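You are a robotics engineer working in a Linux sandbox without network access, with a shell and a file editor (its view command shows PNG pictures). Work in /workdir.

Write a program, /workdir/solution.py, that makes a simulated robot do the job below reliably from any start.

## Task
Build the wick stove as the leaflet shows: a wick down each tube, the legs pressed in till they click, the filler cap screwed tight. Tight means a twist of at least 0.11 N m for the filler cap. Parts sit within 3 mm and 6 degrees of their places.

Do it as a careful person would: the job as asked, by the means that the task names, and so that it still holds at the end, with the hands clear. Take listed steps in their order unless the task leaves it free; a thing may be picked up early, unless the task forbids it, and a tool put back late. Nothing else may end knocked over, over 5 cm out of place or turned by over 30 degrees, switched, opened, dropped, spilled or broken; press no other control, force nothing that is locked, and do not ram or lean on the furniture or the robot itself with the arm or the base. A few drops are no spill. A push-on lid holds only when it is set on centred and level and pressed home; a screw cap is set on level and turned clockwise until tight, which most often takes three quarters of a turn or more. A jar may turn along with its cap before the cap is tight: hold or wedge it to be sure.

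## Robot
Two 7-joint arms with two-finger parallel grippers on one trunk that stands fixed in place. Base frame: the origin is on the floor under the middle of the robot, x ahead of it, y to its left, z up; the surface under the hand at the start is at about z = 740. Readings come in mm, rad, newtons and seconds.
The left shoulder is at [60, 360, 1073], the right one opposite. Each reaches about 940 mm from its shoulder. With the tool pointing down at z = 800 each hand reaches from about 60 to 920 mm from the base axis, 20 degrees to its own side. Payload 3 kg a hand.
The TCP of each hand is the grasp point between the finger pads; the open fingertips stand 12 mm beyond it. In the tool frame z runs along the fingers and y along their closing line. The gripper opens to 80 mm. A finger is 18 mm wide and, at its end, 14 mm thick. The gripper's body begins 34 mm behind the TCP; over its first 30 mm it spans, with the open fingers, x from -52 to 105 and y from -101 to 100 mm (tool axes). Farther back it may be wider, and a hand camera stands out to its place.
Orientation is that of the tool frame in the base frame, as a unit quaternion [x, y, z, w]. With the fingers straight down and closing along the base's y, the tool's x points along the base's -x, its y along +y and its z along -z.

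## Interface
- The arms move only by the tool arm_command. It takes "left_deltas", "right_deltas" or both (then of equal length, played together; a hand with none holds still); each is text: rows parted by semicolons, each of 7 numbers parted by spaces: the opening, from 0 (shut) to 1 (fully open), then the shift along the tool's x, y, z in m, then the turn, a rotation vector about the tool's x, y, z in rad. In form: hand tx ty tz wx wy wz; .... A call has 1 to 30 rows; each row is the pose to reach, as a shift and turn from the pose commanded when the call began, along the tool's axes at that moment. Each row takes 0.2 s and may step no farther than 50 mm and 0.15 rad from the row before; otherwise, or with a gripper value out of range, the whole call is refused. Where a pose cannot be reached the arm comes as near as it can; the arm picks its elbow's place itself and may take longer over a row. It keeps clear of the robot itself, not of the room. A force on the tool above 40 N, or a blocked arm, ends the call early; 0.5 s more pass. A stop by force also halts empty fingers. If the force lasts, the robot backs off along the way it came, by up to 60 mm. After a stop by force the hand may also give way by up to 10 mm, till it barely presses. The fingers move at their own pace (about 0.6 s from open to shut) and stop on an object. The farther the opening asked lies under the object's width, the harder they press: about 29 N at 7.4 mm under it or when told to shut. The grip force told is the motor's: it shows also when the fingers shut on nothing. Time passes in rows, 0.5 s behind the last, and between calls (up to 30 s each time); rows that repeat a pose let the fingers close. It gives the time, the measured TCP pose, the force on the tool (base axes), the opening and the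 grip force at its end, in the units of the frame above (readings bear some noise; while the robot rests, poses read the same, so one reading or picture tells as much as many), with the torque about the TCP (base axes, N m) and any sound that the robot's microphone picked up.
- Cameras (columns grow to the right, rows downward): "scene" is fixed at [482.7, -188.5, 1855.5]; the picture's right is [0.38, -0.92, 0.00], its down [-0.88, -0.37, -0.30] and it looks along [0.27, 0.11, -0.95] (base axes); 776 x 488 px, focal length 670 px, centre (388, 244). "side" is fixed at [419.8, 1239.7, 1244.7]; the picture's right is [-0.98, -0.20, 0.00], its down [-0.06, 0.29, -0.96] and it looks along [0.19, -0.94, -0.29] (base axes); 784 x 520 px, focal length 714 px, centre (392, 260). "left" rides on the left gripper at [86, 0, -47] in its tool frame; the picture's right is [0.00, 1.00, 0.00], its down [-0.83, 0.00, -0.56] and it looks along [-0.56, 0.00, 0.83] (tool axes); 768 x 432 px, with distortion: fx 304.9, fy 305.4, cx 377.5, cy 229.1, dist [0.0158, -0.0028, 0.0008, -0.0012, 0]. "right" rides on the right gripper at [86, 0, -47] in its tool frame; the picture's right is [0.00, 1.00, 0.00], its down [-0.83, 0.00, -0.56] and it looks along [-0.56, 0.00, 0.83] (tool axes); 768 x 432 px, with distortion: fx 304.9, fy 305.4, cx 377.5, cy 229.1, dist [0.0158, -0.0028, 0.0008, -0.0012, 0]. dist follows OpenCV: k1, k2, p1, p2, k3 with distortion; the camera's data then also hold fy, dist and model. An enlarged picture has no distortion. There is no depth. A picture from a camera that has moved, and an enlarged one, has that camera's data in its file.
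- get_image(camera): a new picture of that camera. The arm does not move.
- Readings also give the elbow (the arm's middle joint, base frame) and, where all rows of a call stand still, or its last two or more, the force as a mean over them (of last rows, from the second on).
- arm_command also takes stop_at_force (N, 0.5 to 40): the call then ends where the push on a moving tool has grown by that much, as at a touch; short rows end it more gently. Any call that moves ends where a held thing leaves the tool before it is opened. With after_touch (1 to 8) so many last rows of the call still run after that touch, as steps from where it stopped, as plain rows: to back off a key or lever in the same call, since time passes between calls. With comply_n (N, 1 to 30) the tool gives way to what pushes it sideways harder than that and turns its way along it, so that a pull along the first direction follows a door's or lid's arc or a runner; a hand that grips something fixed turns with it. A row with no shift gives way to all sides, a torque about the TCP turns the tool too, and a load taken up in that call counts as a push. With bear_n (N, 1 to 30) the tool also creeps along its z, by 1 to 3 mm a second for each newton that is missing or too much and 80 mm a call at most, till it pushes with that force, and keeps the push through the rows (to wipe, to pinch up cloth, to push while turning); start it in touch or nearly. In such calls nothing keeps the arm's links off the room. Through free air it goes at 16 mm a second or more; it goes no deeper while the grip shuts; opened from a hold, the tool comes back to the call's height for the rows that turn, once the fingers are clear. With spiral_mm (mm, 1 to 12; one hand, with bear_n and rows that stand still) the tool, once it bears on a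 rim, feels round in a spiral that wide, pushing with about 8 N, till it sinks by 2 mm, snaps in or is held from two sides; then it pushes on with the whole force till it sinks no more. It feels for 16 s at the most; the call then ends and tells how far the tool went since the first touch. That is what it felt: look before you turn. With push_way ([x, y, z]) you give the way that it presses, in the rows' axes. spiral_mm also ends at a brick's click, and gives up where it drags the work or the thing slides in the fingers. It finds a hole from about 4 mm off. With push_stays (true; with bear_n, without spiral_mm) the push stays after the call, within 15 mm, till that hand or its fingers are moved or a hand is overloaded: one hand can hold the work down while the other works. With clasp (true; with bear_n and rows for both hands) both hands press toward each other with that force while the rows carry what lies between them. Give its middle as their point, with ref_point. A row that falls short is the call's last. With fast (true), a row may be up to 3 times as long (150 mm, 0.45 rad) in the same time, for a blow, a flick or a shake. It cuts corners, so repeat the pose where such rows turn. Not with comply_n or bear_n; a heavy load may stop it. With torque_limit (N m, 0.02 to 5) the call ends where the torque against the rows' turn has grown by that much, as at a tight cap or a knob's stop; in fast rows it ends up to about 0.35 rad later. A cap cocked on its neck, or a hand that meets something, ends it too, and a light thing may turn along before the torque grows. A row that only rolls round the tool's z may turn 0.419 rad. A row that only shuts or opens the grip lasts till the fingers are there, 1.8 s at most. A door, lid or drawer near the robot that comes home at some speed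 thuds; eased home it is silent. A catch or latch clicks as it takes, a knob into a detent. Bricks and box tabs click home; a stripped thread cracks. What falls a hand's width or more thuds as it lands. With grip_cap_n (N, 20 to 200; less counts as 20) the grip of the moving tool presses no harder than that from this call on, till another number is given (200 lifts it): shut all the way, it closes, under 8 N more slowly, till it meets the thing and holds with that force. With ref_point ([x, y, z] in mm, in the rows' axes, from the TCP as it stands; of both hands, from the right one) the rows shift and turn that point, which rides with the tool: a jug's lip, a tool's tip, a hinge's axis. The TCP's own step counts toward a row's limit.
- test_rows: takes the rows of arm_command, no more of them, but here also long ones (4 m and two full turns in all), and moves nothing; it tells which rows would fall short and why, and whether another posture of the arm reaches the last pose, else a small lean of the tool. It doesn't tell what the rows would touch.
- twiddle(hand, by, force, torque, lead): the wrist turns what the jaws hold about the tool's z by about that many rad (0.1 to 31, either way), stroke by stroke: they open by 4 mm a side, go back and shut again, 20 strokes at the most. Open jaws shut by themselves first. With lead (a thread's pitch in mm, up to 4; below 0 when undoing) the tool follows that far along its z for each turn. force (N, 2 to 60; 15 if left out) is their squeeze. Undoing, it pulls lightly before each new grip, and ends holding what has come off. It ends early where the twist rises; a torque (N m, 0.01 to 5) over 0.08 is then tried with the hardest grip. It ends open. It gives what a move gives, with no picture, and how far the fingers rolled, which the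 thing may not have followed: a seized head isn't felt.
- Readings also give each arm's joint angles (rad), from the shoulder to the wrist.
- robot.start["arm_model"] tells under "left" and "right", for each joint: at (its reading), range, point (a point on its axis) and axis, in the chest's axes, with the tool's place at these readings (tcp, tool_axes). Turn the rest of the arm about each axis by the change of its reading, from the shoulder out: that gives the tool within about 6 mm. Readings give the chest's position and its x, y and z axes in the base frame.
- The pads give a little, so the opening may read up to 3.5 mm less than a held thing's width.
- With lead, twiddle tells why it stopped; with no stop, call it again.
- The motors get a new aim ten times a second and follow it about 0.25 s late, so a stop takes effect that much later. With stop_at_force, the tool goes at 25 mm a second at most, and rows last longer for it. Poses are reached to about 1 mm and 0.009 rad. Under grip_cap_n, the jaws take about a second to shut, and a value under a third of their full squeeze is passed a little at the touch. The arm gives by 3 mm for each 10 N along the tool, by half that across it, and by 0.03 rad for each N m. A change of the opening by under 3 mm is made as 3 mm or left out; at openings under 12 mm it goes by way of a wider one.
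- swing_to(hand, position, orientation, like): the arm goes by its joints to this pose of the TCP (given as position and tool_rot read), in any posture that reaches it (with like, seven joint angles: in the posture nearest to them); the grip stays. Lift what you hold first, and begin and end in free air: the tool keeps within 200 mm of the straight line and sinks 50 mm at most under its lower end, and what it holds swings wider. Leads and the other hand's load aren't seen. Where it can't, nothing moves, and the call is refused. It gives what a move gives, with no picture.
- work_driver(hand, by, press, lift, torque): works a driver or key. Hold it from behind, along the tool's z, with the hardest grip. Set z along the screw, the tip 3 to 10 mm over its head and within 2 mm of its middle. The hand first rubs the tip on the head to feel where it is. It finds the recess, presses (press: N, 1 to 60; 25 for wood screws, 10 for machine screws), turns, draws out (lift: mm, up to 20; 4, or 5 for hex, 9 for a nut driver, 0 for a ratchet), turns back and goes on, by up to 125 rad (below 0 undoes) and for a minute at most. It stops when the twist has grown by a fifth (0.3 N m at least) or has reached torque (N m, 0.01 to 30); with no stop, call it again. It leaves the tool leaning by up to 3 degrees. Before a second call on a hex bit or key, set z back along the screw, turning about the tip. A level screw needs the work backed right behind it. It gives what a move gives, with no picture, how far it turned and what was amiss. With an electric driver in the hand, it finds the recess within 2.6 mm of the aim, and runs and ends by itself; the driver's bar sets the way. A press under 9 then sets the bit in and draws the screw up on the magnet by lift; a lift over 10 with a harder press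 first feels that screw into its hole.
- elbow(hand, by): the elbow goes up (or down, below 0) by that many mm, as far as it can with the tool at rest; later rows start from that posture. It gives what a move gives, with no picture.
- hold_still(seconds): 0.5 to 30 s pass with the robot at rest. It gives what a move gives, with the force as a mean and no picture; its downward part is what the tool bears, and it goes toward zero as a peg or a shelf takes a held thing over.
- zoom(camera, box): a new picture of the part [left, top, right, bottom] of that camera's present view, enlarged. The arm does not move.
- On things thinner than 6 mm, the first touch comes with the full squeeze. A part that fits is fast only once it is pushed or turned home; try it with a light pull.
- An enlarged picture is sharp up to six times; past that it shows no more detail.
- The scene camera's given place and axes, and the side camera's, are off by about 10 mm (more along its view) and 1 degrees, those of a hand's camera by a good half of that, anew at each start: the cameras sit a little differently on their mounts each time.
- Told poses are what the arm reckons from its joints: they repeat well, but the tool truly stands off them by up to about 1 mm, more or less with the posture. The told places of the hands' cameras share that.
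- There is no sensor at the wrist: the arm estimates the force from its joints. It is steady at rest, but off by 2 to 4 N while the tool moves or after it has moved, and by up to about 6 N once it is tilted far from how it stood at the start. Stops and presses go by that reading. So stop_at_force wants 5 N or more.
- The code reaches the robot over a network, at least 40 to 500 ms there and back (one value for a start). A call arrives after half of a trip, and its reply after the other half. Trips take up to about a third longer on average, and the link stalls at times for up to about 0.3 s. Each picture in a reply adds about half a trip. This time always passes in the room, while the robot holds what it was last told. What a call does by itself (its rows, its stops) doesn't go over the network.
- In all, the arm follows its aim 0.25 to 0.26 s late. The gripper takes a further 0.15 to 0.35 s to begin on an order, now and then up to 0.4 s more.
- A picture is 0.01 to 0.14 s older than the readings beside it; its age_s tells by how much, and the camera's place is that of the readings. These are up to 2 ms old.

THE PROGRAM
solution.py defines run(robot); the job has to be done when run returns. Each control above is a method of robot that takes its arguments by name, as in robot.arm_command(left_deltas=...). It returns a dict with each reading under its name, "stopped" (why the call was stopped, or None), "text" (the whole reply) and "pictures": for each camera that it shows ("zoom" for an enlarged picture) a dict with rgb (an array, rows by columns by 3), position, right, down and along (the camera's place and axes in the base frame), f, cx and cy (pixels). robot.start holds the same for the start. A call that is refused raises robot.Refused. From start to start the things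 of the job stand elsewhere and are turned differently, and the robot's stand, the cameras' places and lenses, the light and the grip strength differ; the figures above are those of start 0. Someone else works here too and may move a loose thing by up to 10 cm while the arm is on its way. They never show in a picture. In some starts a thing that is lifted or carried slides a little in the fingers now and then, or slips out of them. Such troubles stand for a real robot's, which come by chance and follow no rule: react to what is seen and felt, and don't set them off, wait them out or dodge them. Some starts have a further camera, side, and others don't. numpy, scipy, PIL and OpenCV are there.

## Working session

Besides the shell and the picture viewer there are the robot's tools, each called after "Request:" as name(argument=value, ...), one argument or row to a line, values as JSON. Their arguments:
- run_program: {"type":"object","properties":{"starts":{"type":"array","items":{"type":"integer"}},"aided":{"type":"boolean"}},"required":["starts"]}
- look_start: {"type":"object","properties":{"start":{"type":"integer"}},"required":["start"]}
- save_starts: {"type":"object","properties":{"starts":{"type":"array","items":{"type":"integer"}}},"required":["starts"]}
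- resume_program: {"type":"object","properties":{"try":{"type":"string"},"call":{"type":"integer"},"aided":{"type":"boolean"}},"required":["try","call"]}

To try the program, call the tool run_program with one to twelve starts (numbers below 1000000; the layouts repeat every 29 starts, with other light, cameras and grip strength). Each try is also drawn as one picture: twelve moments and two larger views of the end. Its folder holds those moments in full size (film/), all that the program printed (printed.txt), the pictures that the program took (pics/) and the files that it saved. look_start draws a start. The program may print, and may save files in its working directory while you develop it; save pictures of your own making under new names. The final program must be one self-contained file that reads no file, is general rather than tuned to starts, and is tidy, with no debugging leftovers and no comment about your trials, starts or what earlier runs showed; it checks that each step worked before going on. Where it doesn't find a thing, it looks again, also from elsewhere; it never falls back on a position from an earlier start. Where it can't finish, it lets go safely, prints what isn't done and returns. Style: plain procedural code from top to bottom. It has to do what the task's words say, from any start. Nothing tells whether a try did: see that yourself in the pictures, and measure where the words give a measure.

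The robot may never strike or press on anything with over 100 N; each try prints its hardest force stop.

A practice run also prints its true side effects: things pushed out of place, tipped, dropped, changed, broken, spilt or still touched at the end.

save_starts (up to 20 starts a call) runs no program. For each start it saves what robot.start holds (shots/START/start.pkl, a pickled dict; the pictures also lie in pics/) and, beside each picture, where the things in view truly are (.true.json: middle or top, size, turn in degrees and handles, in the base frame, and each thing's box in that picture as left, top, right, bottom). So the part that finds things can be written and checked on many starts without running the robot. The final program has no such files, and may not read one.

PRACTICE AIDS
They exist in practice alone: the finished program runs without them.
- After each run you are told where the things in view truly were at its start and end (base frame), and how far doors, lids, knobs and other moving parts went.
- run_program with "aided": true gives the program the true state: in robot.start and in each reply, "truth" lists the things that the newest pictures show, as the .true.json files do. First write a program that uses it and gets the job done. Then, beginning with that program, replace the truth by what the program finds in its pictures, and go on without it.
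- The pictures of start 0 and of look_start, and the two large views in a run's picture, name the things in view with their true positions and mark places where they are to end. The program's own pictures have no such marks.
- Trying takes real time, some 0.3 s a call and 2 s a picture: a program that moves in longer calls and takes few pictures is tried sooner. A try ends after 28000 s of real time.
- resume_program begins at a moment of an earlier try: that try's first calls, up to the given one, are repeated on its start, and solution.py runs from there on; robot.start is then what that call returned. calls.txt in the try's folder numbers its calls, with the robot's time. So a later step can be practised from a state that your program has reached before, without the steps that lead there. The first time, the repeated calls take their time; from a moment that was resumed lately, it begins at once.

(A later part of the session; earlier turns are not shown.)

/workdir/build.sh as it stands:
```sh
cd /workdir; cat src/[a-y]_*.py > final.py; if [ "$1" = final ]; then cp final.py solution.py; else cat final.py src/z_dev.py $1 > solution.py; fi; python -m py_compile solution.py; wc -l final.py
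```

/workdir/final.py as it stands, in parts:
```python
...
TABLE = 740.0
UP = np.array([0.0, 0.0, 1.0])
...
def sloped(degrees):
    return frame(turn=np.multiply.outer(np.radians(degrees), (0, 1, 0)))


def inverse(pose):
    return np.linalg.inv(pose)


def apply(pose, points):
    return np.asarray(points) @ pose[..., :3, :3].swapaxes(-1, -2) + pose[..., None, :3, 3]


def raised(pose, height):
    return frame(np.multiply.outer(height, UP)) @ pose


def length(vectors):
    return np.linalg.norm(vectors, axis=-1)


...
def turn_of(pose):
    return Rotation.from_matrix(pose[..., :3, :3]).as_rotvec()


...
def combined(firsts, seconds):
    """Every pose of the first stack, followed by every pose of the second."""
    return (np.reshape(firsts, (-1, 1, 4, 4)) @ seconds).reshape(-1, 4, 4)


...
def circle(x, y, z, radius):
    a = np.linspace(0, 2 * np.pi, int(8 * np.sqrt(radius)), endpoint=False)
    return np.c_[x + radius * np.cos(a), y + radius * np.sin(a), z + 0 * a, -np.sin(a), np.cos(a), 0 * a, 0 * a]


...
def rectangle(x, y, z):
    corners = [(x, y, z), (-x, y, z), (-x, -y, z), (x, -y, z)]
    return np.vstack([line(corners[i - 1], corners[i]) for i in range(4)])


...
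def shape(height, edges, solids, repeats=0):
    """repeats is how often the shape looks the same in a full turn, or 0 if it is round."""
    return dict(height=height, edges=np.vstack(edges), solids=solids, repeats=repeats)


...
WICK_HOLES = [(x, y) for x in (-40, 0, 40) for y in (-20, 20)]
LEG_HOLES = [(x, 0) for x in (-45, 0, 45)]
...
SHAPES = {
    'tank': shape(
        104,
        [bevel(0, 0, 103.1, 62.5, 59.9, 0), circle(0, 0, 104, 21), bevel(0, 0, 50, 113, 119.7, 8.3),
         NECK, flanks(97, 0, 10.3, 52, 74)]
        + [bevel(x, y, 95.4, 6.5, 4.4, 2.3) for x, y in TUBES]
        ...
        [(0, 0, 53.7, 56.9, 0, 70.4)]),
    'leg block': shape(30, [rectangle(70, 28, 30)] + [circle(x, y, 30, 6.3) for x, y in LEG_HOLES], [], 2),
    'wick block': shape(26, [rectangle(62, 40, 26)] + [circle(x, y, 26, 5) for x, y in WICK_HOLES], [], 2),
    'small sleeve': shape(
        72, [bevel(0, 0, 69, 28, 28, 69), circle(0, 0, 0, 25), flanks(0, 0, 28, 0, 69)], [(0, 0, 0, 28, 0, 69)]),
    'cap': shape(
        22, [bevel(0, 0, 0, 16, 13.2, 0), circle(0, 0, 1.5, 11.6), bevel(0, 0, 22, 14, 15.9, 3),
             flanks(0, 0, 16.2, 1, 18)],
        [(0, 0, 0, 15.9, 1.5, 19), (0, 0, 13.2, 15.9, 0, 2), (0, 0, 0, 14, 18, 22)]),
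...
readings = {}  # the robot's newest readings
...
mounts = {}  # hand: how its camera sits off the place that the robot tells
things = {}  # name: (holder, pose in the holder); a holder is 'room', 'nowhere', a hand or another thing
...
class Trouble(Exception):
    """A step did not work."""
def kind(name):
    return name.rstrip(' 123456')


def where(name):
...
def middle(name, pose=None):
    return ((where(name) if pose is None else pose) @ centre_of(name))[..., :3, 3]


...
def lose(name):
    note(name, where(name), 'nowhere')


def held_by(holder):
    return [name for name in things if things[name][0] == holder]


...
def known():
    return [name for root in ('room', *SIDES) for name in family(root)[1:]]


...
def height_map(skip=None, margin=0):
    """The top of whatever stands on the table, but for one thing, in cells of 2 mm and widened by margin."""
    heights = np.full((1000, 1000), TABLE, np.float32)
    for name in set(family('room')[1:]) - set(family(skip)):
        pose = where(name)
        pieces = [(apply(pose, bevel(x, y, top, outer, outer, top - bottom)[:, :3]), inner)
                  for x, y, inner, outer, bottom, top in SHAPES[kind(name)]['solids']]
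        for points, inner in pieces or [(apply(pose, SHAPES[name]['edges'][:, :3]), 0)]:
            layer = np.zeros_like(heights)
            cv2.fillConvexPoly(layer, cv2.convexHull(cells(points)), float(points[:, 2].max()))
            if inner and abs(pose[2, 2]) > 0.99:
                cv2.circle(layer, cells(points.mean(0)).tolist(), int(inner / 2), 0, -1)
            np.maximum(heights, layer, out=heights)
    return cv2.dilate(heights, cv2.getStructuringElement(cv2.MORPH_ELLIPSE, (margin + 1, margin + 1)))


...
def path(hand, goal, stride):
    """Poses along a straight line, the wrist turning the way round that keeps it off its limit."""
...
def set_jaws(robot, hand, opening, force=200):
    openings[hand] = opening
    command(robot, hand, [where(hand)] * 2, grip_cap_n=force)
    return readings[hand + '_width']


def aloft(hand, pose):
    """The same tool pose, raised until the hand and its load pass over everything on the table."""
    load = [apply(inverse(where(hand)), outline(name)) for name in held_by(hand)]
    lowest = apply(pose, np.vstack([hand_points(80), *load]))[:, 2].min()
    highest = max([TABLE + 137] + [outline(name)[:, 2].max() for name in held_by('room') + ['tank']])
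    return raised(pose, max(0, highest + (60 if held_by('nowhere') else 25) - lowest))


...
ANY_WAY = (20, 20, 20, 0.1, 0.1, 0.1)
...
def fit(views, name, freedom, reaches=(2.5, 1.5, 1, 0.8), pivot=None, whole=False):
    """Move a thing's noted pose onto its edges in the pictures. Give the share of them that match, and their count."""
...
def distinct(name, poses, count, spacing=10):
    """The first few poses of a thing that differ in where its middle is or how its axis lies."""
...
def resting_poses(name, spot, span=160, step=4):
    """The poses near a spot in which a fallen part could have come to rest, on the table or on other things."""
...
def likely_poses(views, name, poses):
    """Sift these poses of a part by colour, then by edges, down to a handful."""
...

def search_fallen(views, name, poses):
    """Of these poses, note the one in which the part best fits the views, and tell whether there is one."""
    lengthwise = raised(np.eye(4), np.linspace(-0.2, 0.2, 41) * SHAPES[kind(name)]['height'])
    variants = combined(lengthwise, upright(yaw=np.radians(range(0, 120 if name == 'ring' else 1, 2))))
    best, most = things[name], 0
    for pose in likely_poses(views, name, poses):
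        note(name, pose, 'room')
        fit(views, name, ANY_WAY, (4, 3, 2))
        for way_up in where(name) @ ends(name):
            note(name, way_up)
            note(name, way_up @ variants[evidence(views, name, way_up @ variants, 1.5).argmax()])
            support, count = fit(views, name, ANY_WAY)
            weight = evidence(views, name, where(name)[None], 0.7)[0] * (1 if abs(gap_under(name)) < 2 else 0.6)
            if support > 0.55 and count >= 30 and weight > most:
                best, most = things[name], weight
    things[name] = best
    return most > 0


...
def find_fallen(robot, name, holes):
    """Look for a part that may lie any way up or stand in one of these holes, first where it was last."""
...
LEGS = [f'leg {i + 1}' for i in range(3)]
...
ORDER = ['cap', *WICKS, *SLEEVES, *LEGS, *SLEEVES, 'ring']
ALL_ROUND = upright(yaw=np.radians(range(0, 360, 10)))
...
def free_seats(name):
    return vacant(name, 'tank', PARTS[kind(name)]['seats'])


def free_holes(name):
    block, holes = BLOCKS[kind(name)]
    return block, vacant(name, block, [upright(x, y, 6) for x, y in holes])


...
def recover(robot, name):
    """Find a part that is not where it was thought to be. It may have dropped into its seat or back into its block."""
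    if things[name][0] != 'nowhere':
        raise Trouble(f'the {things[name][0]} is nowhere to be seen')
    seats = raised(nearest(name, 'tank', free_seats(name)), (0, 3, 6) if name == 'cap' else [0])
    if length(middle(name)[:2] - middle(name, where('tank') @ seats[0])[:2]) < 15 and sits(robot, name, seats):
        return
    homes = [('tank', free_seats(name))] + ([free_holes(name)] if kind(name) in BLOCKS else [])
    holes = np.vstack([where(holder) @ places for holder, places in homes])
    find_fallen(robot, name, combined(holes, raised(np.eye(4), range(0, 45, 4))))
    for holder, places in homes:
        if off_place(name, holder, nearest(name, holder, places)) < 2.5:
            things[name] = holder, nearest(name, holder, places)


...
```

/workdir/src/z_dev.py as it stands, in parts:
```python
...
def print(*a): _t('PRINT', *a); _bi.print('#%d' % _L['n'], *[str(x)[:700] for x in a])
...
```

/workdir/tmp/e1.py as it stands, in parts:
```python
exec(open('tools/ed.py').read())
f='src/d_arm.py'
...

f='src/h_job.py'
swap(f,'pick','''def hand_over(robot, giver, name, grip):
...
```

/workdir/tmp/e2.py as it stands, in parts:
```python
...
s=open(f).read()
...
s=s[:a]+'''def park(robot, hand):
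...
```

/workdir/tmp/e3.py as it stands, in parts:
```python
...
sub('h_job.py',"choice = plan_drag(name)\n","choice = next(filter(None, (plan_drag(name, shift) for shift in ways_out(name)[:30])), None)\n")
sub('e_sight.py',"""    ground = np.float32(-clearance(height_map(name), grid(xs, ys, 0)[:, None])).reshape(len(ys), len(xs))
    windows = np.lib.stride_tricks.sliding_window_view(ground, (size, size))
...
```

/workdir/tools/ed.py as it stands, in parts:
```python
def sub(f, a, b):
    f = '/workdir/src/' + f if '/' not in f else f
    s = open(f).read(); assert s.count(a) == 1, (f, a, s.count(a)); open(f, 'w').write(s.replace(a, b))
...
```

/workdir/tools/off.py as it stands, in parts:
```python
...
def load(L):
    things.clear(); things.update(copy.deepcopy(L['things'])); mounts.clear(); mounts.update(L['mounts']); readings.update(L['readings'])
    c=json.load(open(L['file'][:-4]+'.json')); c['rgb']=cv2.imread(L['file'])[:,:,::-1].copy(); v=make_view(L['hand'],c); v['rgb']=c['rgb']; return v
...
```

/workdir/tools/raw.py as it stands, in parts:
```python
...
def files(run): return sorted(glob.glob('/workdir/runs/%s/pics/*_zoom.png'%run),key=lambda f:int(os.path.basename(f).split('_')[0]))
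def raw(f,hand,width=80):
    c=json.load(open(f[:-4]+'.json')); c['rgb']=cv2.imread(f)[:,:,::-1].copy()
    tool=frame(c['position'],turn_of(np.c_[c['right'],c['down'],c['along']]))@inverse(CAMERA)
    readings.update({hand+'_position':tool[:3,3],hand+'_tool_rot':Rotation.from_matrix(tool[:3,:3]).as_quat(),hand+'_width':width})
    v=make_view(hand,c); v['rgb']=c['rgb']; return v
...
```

View /workdir/tmp/a.png

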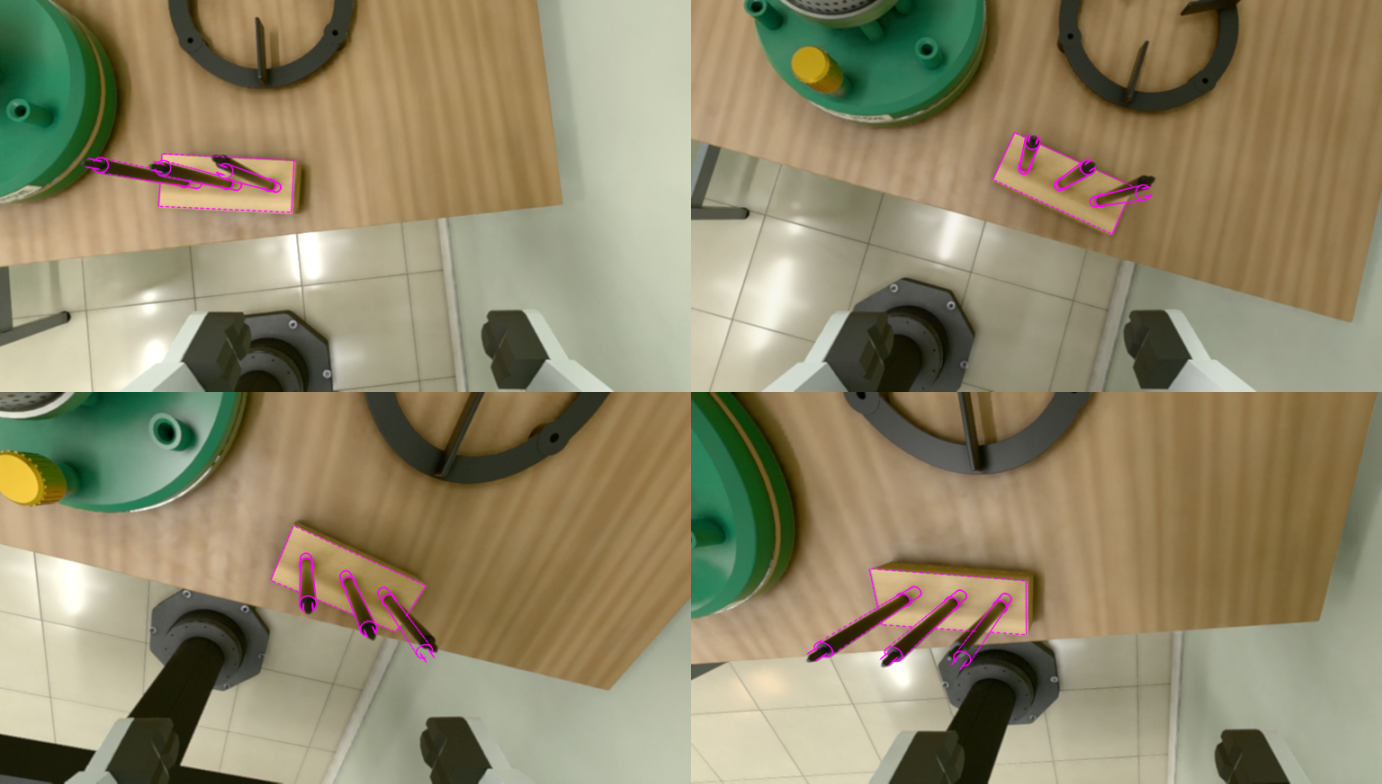

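```bash
cd /workdir && cat tools/mkdrop.sh; ls dev; for f in runs/*/trace.txt; do grep -q "DROP\|drop" $(dirname $f)/solution.py && grep -q "_DROP\|_drop" $(dirname $f)/solution.py && continue; grep -B1 "slipped" $f | grep -v PRINT | grep -v '^--' | awk -v r=$(basename $(dirname $f)) '{printf "%s %s %s z=%s ", r, $1, $3, $7}'; grep "slipped" $f | awk '{printf "%s%s ", $5, $6}'; grep -q slipped $f && echo; done | cut -c1-200
```

```text
cd /workdir; python -c "
import sys
open('tmp/drop_gen.py','w').write(open('dev/drop.py').read() % (repr(sys.argv[2:]), int(sys.argv[1])))" "$@"; bash build.sh tmp/drop_gen.py
drop.py
e1.py
e2.py
e3.py
e4.py
e5.py
e6.py
e7.py
e8.py
e9.py
jolt.py
lib0.py
015_start0 136 travel/rise/move z=919.1] capslipped 
016_start2 524 pick/rise/move z=928.1] smallsleeve 
016_start5 52 pick/move z=787.1] capslipped 
017_start33 52 pick/move z=786.8] capslipped 
023_start66 146 set_in/travel/move z=952.1] wick2 
026_start87 283 pick/rise/move z=994.0] largesleeve 
029_start59 230 pick/move z=826.4] wick5 
029_start66 50 pick/rise/move z=903.9] capslipped 
030_start126 162 pick/rise/move z=890.4] wick1 
032_start118 53 pick/rise/move z=883.5] 032_start118 418 pick/rise/move z=850.4] capslipped ringslipped 
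032_start130 58 pick/rise/move z=876.5] capslipped 
```

```bash
cd /workdir && cat dev/drop.py; for r in 019 020 021 022; do for d in runs/${r}_*; do echo $(basename $d) $(grep -h "^_DROP\|_drops *=" $d/solution.py | cut -c1-100) $(grep -c PRINT $d/trace.txt) $(grep PRINT $d/trace.txt | tail -2 | head -1 | cut -c1-80); done; done
```

```text
# ---- simulated drops (development only): each listed part is let fall at a random point of its carry
_DROP = %s
_rng = None
_set_in, _fit_part, _S = set_in, fit_part, dict(count=0, log='')
_SKIP = [n for n in ORDER if n not in _DROP and '+' + n not in _DROP]
class _End(BaseException): pass
def print(*a): _t('PRINT', *a); 'Traceback' in str(a) + 'x' and _bi.print(*a) or 'Error' in str(a) and _bi.print(*a)
def set_in(robot, hand, name, holder, places):
    global _rng
    _rng = _rng or np.random.default_rng(int(robot.start['pictures']['left']['rgb'].sum()) + %d)
    if name in _DROP and holder == 'tank':
        goals = where(holder) @ places @ inverse(things[name][1])
        costs = pose_costs(hand, raised(goals, 2), obstacle_maps(name), PARTS[kind(name)]['opening'])
        goal = goals[costs.argmin()]
        if abs(where(name)[2, 2]) < 0.95:      # stand it up first, as a fresh start for the next drop
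            holder, places = list(destinations(name))[1]
            try: leave(robot, hand, name, holder, _set_in(robot, hand, name, holder, places))
            except Trouble as e:
                if 'out of reach' not in str(e): raise
                _DROP[:] = [n for n in _DROP if n != name]
                return _set_in(robot, hand, name, 'tank', next(destinations(name))[1])
            aims.clear(); shunned.clear()
            raise Trouble('STOOD ' + name)
        _DROP.remove(name)
        poses = path(hand, aloft(hand, goal), 35)[:25]
        k = _rng.integers(-2, max(1, len(poses) - 2))
        poses = [where(hand)] * 2 + poses + [poses[-1]] * 3
        rows = [((readings[hand + '_width'] + 8) / 80 if i >= k + 1 else 0, *s[:3, 3] / 1000, *turn_of(s)) for i, s in enumerate(inverse(where(hand)) @ poses)]
        readings.update(robot.arm_command(**{hand + '_deltas': ';'.join(' '.join('%%.6f' %% v for v in r) for r in rows)}))
        lose(name); aims.clear(); shunned.clear()
        _S['log'] += ' | #%%d %%s' %% (_L['n'], name); _S['count'] = 0
        raise Trouble('DROP ' + name)
    return _set_in(robot, hand, name, holder, places)
def fit_part(robot, name):
    if name in _SKIP: return True
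    while True:
        _S['count'] += things[name][0] != 'tank'
        if _S['count'] > 8 or _S['log'].endswith('N N'): _S['log'] += ' GIVE UP'; raise _End()
        try:
            if _fit_part(robot, name): _S['log'] += ' seated'; _S['count'] = 0; return True
            _S['log'] += ' r'
        except (Trouble, robot.Refused) as e:
            print(e); shunned.extend(aims); e = str(e)
            _S['log'] += '' if 'DROP' in e else ' stood' if 'STOOD' in e else ' d' if 'cramped' in e else ' N' if 'nowhere' in e or 'no hand' in e else ' (#%%d %%s)' %% (_L['n'], e[4:50])
        free_hands(robot); survey(robot)
_run0 = _run
def _run(robot):
    try: _run0(robot)
    except _End: pass
    _bi.print(_S['log'])
019_start31 _DROP = ['cap', 'cap', 'cap', 'cap', 'cap', 'cap'] 4 321 1184.5 PRINT the cap is nowhere to be seen
019_start41 _DROP = ['cap', 'cap', 'cap', 'cap', 'cap', 'cap'] 13 349 982.9 PRINT the cap was too cramped to grip
019_start43 _DROP = ['cap', 'cap', 'cap', 'cap', 'cap', 'cap'] 18 431 1185.2 PRINT Not done: cap, wick 1, wick 2, wick 3, wick 4, wick 5, wick 6,
020_start3 _DROP = ['cap', 'wick 1', 'small sleeve', 'leg 1'] 6 438 1165.2 PRINT no hand gets at the wick 1
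020_start4 _DROP = ['cap', 'wick 1', 'small sleeve', 'leg 1'] 13 343 779.4 PRINT the right arm did not get there: stopped in row 1 (right hand):
020_start41 _DROP = ['cap', 'wick 1', 'small sleeve', 'leg 1'] 6 475 1378.0 PRINT the small sleeve is nowhere to be seen
020_start43 _DROP = ['cap', 'wick 1', 'small sleeve', 'leg 1'] 3 89 212.1 PRINT the cap slipped out of the left hand
021_start10 _DROP = ['cap', 'wick 1', 'small sleeve', 'leg 1'] 4 282 951.5 PRINT the cap is nowhere to be seen
021_start43 _DROP = ['cap', 'wick 1', 'small sleeve', 'leg 1'] 6 190 687.2 PRINT no hand gets at the cap
021_start6 _DROP = ['cap', 'wick 1', 'small sleeve', 'leg 1'] 7 583 1943.4 PRINT the leg 1 is nowhere to be seen
021_start7 _DROP = ['cap', 'wick 1', 'small sleeve', 'leg 1'] 6 442 1163.7 PRINT The stove is built.
021_start8 _DROP = ['cap', 'wick 1', 'small sleeve', 'leg 1'] 6 446 1260.2 PRINT The stove is built.
021_start9 _DROP = ['cap', 'wick 1', 'small sleeve', 'leg 1'] 7 611 1809.8 PRINT the leg 1 is nowhere to be seen
022_start10 _DROP = ['cap', 'cap', 'cap', 'cap'] 4 154 519.1 PRINT no hand gets at the cap
022_start11 _DROP = ['cap', 'cap', 'cap', 'cap'] 10 509 1430.6 PRINT The stove is built.
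022_start12 _DROP = ['cap', 'cap', 'cap', 'cap'] 8 373 1001.1 PRINT The stove is built.
022_start43 _DROP = ['cap', 'cap', 'cap', 'cap'] 4 271 1095.5 PRINT the cap is nowhere to be seen
```

```bash
cd /workdir && cat > tmp/s19c.py <<'EOF'
exec(open('tools/raw.py').read())
F=files('033_start19'); t,m=pickle.load(open('tmp/s19.pkl','rb')); mounts.update(m)
name='leg 1'
for k in (72,76,80,127,131,174):
    things.update(t); spot=np.r_[middle(name)[:2],TABLE]
    views=[raw(f,'right') for f in F[k:k+4]]
    homes = [('tank', free_seats(name)),free_holes(name)]
    holes = combined(np.vstack([where(holder) @ places for holder, places in homes]), raised(np.eye(4), range(0, 45, 4)))
    holes=combined(holes,combined(ALL_ROUND[::4], sloped((1, 3, 5))))
    poses=np.vstack([resting_poses(name, spot), holes])
    print(k,[ (i,middle(name,p)) for i,p in enumerate(likely_poses(views,name,poses)) if length(middle(name,p)-middle(name))<15])
    print(search_fallen(views,name,poses),middle(name),where(name)[:3,2],fit(views,name,ANY_WAY))
EOF
python tmp/s19c.py
```

```text
72 [(1, array([ 588.42, -315.11,  812.45])), (7, array([ 587.15, -311.8 ,  821.57]))]
True [ 588.09 -314.92  811.42] [0.09 0.01 1.  ] (np.float64(0.6635220125786163), 318)
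76 [(0, array([ 587.44, -316.65,  810.09])), (1, array([ 589.03, -316.88,  822.81])), (9, array([ 592.26, -312.58,  811.94]))]
True [ 588.21 -316.28  811.86] [0.08 0.03 1.  ] (np.float64(0.59375), 224)
80 [(0, array([ 588.4 , -315.98,  809.77])), (1, array([ 588.4 , -315.98,  821.77]))]
True [ 588.08 -315.18  811.87] [0.08 0.01 1.  ] (np.float64(0.6791277258566978), 321)
127 []
True [ 623.6  -292.81  770.5 ] [ 0.08  0.98 -0.16] (np.float64(0.5304347826086957), 230)
131 []
False [ 585.25 -315.35  811.5 ] [0. 0. 1.] (np.float64(0.2), 20)
174 []
True [ 636.2  -254.38  780.53] [ 0.22 -0.79  0.57] (np.float64(0.5911949685534591), 159)
```

```bash
cd /workdir && python - <<'EOF'
exec(open('tools/ed.py').read())
sub('b_model.py',"""    'leg block': shape(30, [rectangle(70, 28, 30)] + [circle(x, y, 30, 6.3) for x, y in LEG_HOLES], [], 2),
    'wick block': shape(26, [rectangle(62, 40, 26)] + [circle(x, y, 26, 5) for x, y in WICK_HOLES], [], 2),
""","""    'leg block': shape(
        30, [rectangle(70, 28, 30)] + [circle(x, y, 30, 6.3) for x, y in LEG_HOLES],
        [(x, y, 6.3, 28, 0, 30) for x, y in LEG_HOLES], 2),
    'wick block': shape(
        26, [rectangle(62, 40, 26)] + [circle(x, y, 26, 5) for x, y in WICK_HOLES],
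        [(x, y, 5, 20, 0, 26) for x, y in WICK_HOLES], 2),
""")
sub('c_world.py',"""        for points, inner in pieces or [(apply(pose, SHAPES[name]['edges'][:, :3]), 0)]:""",
"""        for points, inner in [(apply(pose, SHAPES[name]['edges'][:, :3]), 0)] if name.endswith('block') else pieces:""")
sub('e_sight.py',"""            if support > 0.55 and count >= 30 and weight > most:""","""            if support > 0.55 and count >= 30 and weight > most and not doubled(name):""")
sub('e_sight.py',"""def search_fallen(""",'''def doubled(name):
    """Whether a part is noted where another of its kind is known to be."""
    poses = np.array([where(other) for other in known() if kind(other) == kind(name)])
    return len(distinct(name, poses, len(poses), 25)) < len(poses)


def search_fallen(''')
sub('h_job.py',"""    find_fallen(robot, name, combined(holes, raised(np.eye(4), range(0, 45, 4))))""",
"""    stances = combined(raised(np.eye(4), range(0, 45, 4)), combined(ALL_ROUND[::4], sloped((1, 3, 5))))
    find_fallen(robot, name, combined(holes, stances))""")
EOF
python tmp/s19c.py | head -6
cat > dev/slip.py <<'EOF'

# ---- simulated slips (development only): each listed part is let fall at a random point of its lift
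_DROP = %s
_S = dict(count=0, log='', rng=None, bad=0)
_rise, _fit_part, _SKIP = rise, fit_part, [n for n in ORDER if '-' + n in _DROP or ('only' in _DROP and n not in _DROP)]
def print(*a): _t('PRINT', *a); ('Traceback' in str(a) or 'Error' in str(a)) and _bi.print(*a)
def rise(robot, hand):
    _S['rng'] = _S['rng'] or np.random.default_rng(int(robot.start['pictures']['left']['rgb'].sum()) + %d)
    name = (held_by(hand) + [None])[0]
    if name not in _DROP or _tb.extract_stack()[-2].name != 'pick':
        return _rise(robot, hand)
    _DROP.remove(name)
    poses = path(hand, aloft(hand, where(hand)), 20)
    k = max(0, _S['rng'].integers(-2, len(poses) + 1))
    poses = ([where(hand)] + poses + [poses[-1]] * 3)[:k + 3]
    rows = [((readings[hand + '_width'] + 8) / 80 if i >= k else 0, *s[:3, 3] / 1000, *turn_of(s)) for i, s in enumerate(inverse(where(hand)) @ poses)]
    readings.update(robot.arm_command(**{hand + '_deltas': ';'.join(' '.join('%%.6f' %% v for v in r) for r in rows)}))
    lose(name)
    set_jaws(robot, hand, 0)
    T = [t for t in robot.get_image(camera='scene')['truth'] if t['name'] == _TN[kind(name)]]
    others = [middle(o) for o in known() if kind(o) == kind(name)]
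    T = [t for t in T if all(length(t['centre'] - o) > 5 for o in others)]
    _S['log'] += '\n #%%d %%s k%%d %%s' %% (_L['n'], name, k, ' '.join('%%d,%%d,%%d/%%d' %% (*t['centre'], t['tilt']) for t in T))
    raise Trouble('DROP ' + name)
def fit_part(robot, name):
    if name in _SKIP: return True
    if _S['bad'] >= 2 or _S['count'] > 10:
        _S['log'] += ' GIVE UP ' + name; _SKIP.append(name); _S.update(bad=0, count=0); return True
    new = things[name][0] != 'tank'
    _S['count'] += new
    try:
        if name == 'ring' and set(LEGS) & set(_SKIP) and name not in _DROP:
            name in known() or recover(robot, name); _S['log'] += ' found'; return True
        r = _fit_part(robot, name)
        if r and new: _S.update(bad=0, count=0)
        _S['log'] += ' r' if not r else ' ok' if new else ''
        return r
    except Exception as x:
        e = str(x); _S['bad'] += 'nowhere' in e
        _S['log'] += '' if 'DROP' in e else ' d' if 'cramped' in e else ' N' if 'nowhere' in e else ' X' if 'no hand' in e else ' (#%%d %%s)' %% (_L['n'], e[4:44])
        if not isinstance(x, (Trouble, robot.Refused)): _bi.print(_tb.format_exc()[-600:])
        if _S['bad'] >= 2 or _S['count'] > 10:
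            _S['log'] += ' GIVE UP'; _SKIP.append(name); _S.update(bad=0, count=0)
        raise
_run0 = _run
def _run(robot):
    _run0(robot)
    _bi.print(_S['log'])
EOF
sed 's/drop.py/slip.py/' tools/mkdrop.sh > tools/mkslip.sh; bash tools/mkslip.sh 1 cap "wick 1" "wick 3" "wick 5" "small sleeve" "large sleeve" "leg 1" "leg 2" "leg 3" ring; awk 'length>120' final.py
```

```text
72 [(1, array([ 588.42, -315.11,  812.45])), (7, array([ 587.15, -311.8 ,  821.57]))]
True [ 588.27 -314.93  811.31] [0.08 0.01 1.  ] (np.float64(0.7364341085271318), 258)
76 [(0, array([ 587.44, -316.65,  810.09])), (1, array([ 589.03, -316.88,  822.81])), (9, array([ 592.26, -312.58,  811.94]))]
True [ 588.74 -316.21  811.75] [0.07 0.02 1.  ] (np.float64(0.7440476190476191), 168)
80 [(0, array([ 588.4 , -315.98,  809.77])), (1, array([ 588.4 , -315.98,  821.77]))]
True [ 588.13 -315.33  811.74] [0.08 0.01 1.  ] (np.float64(0.7832699619771863), 263)
1496 final.py
```

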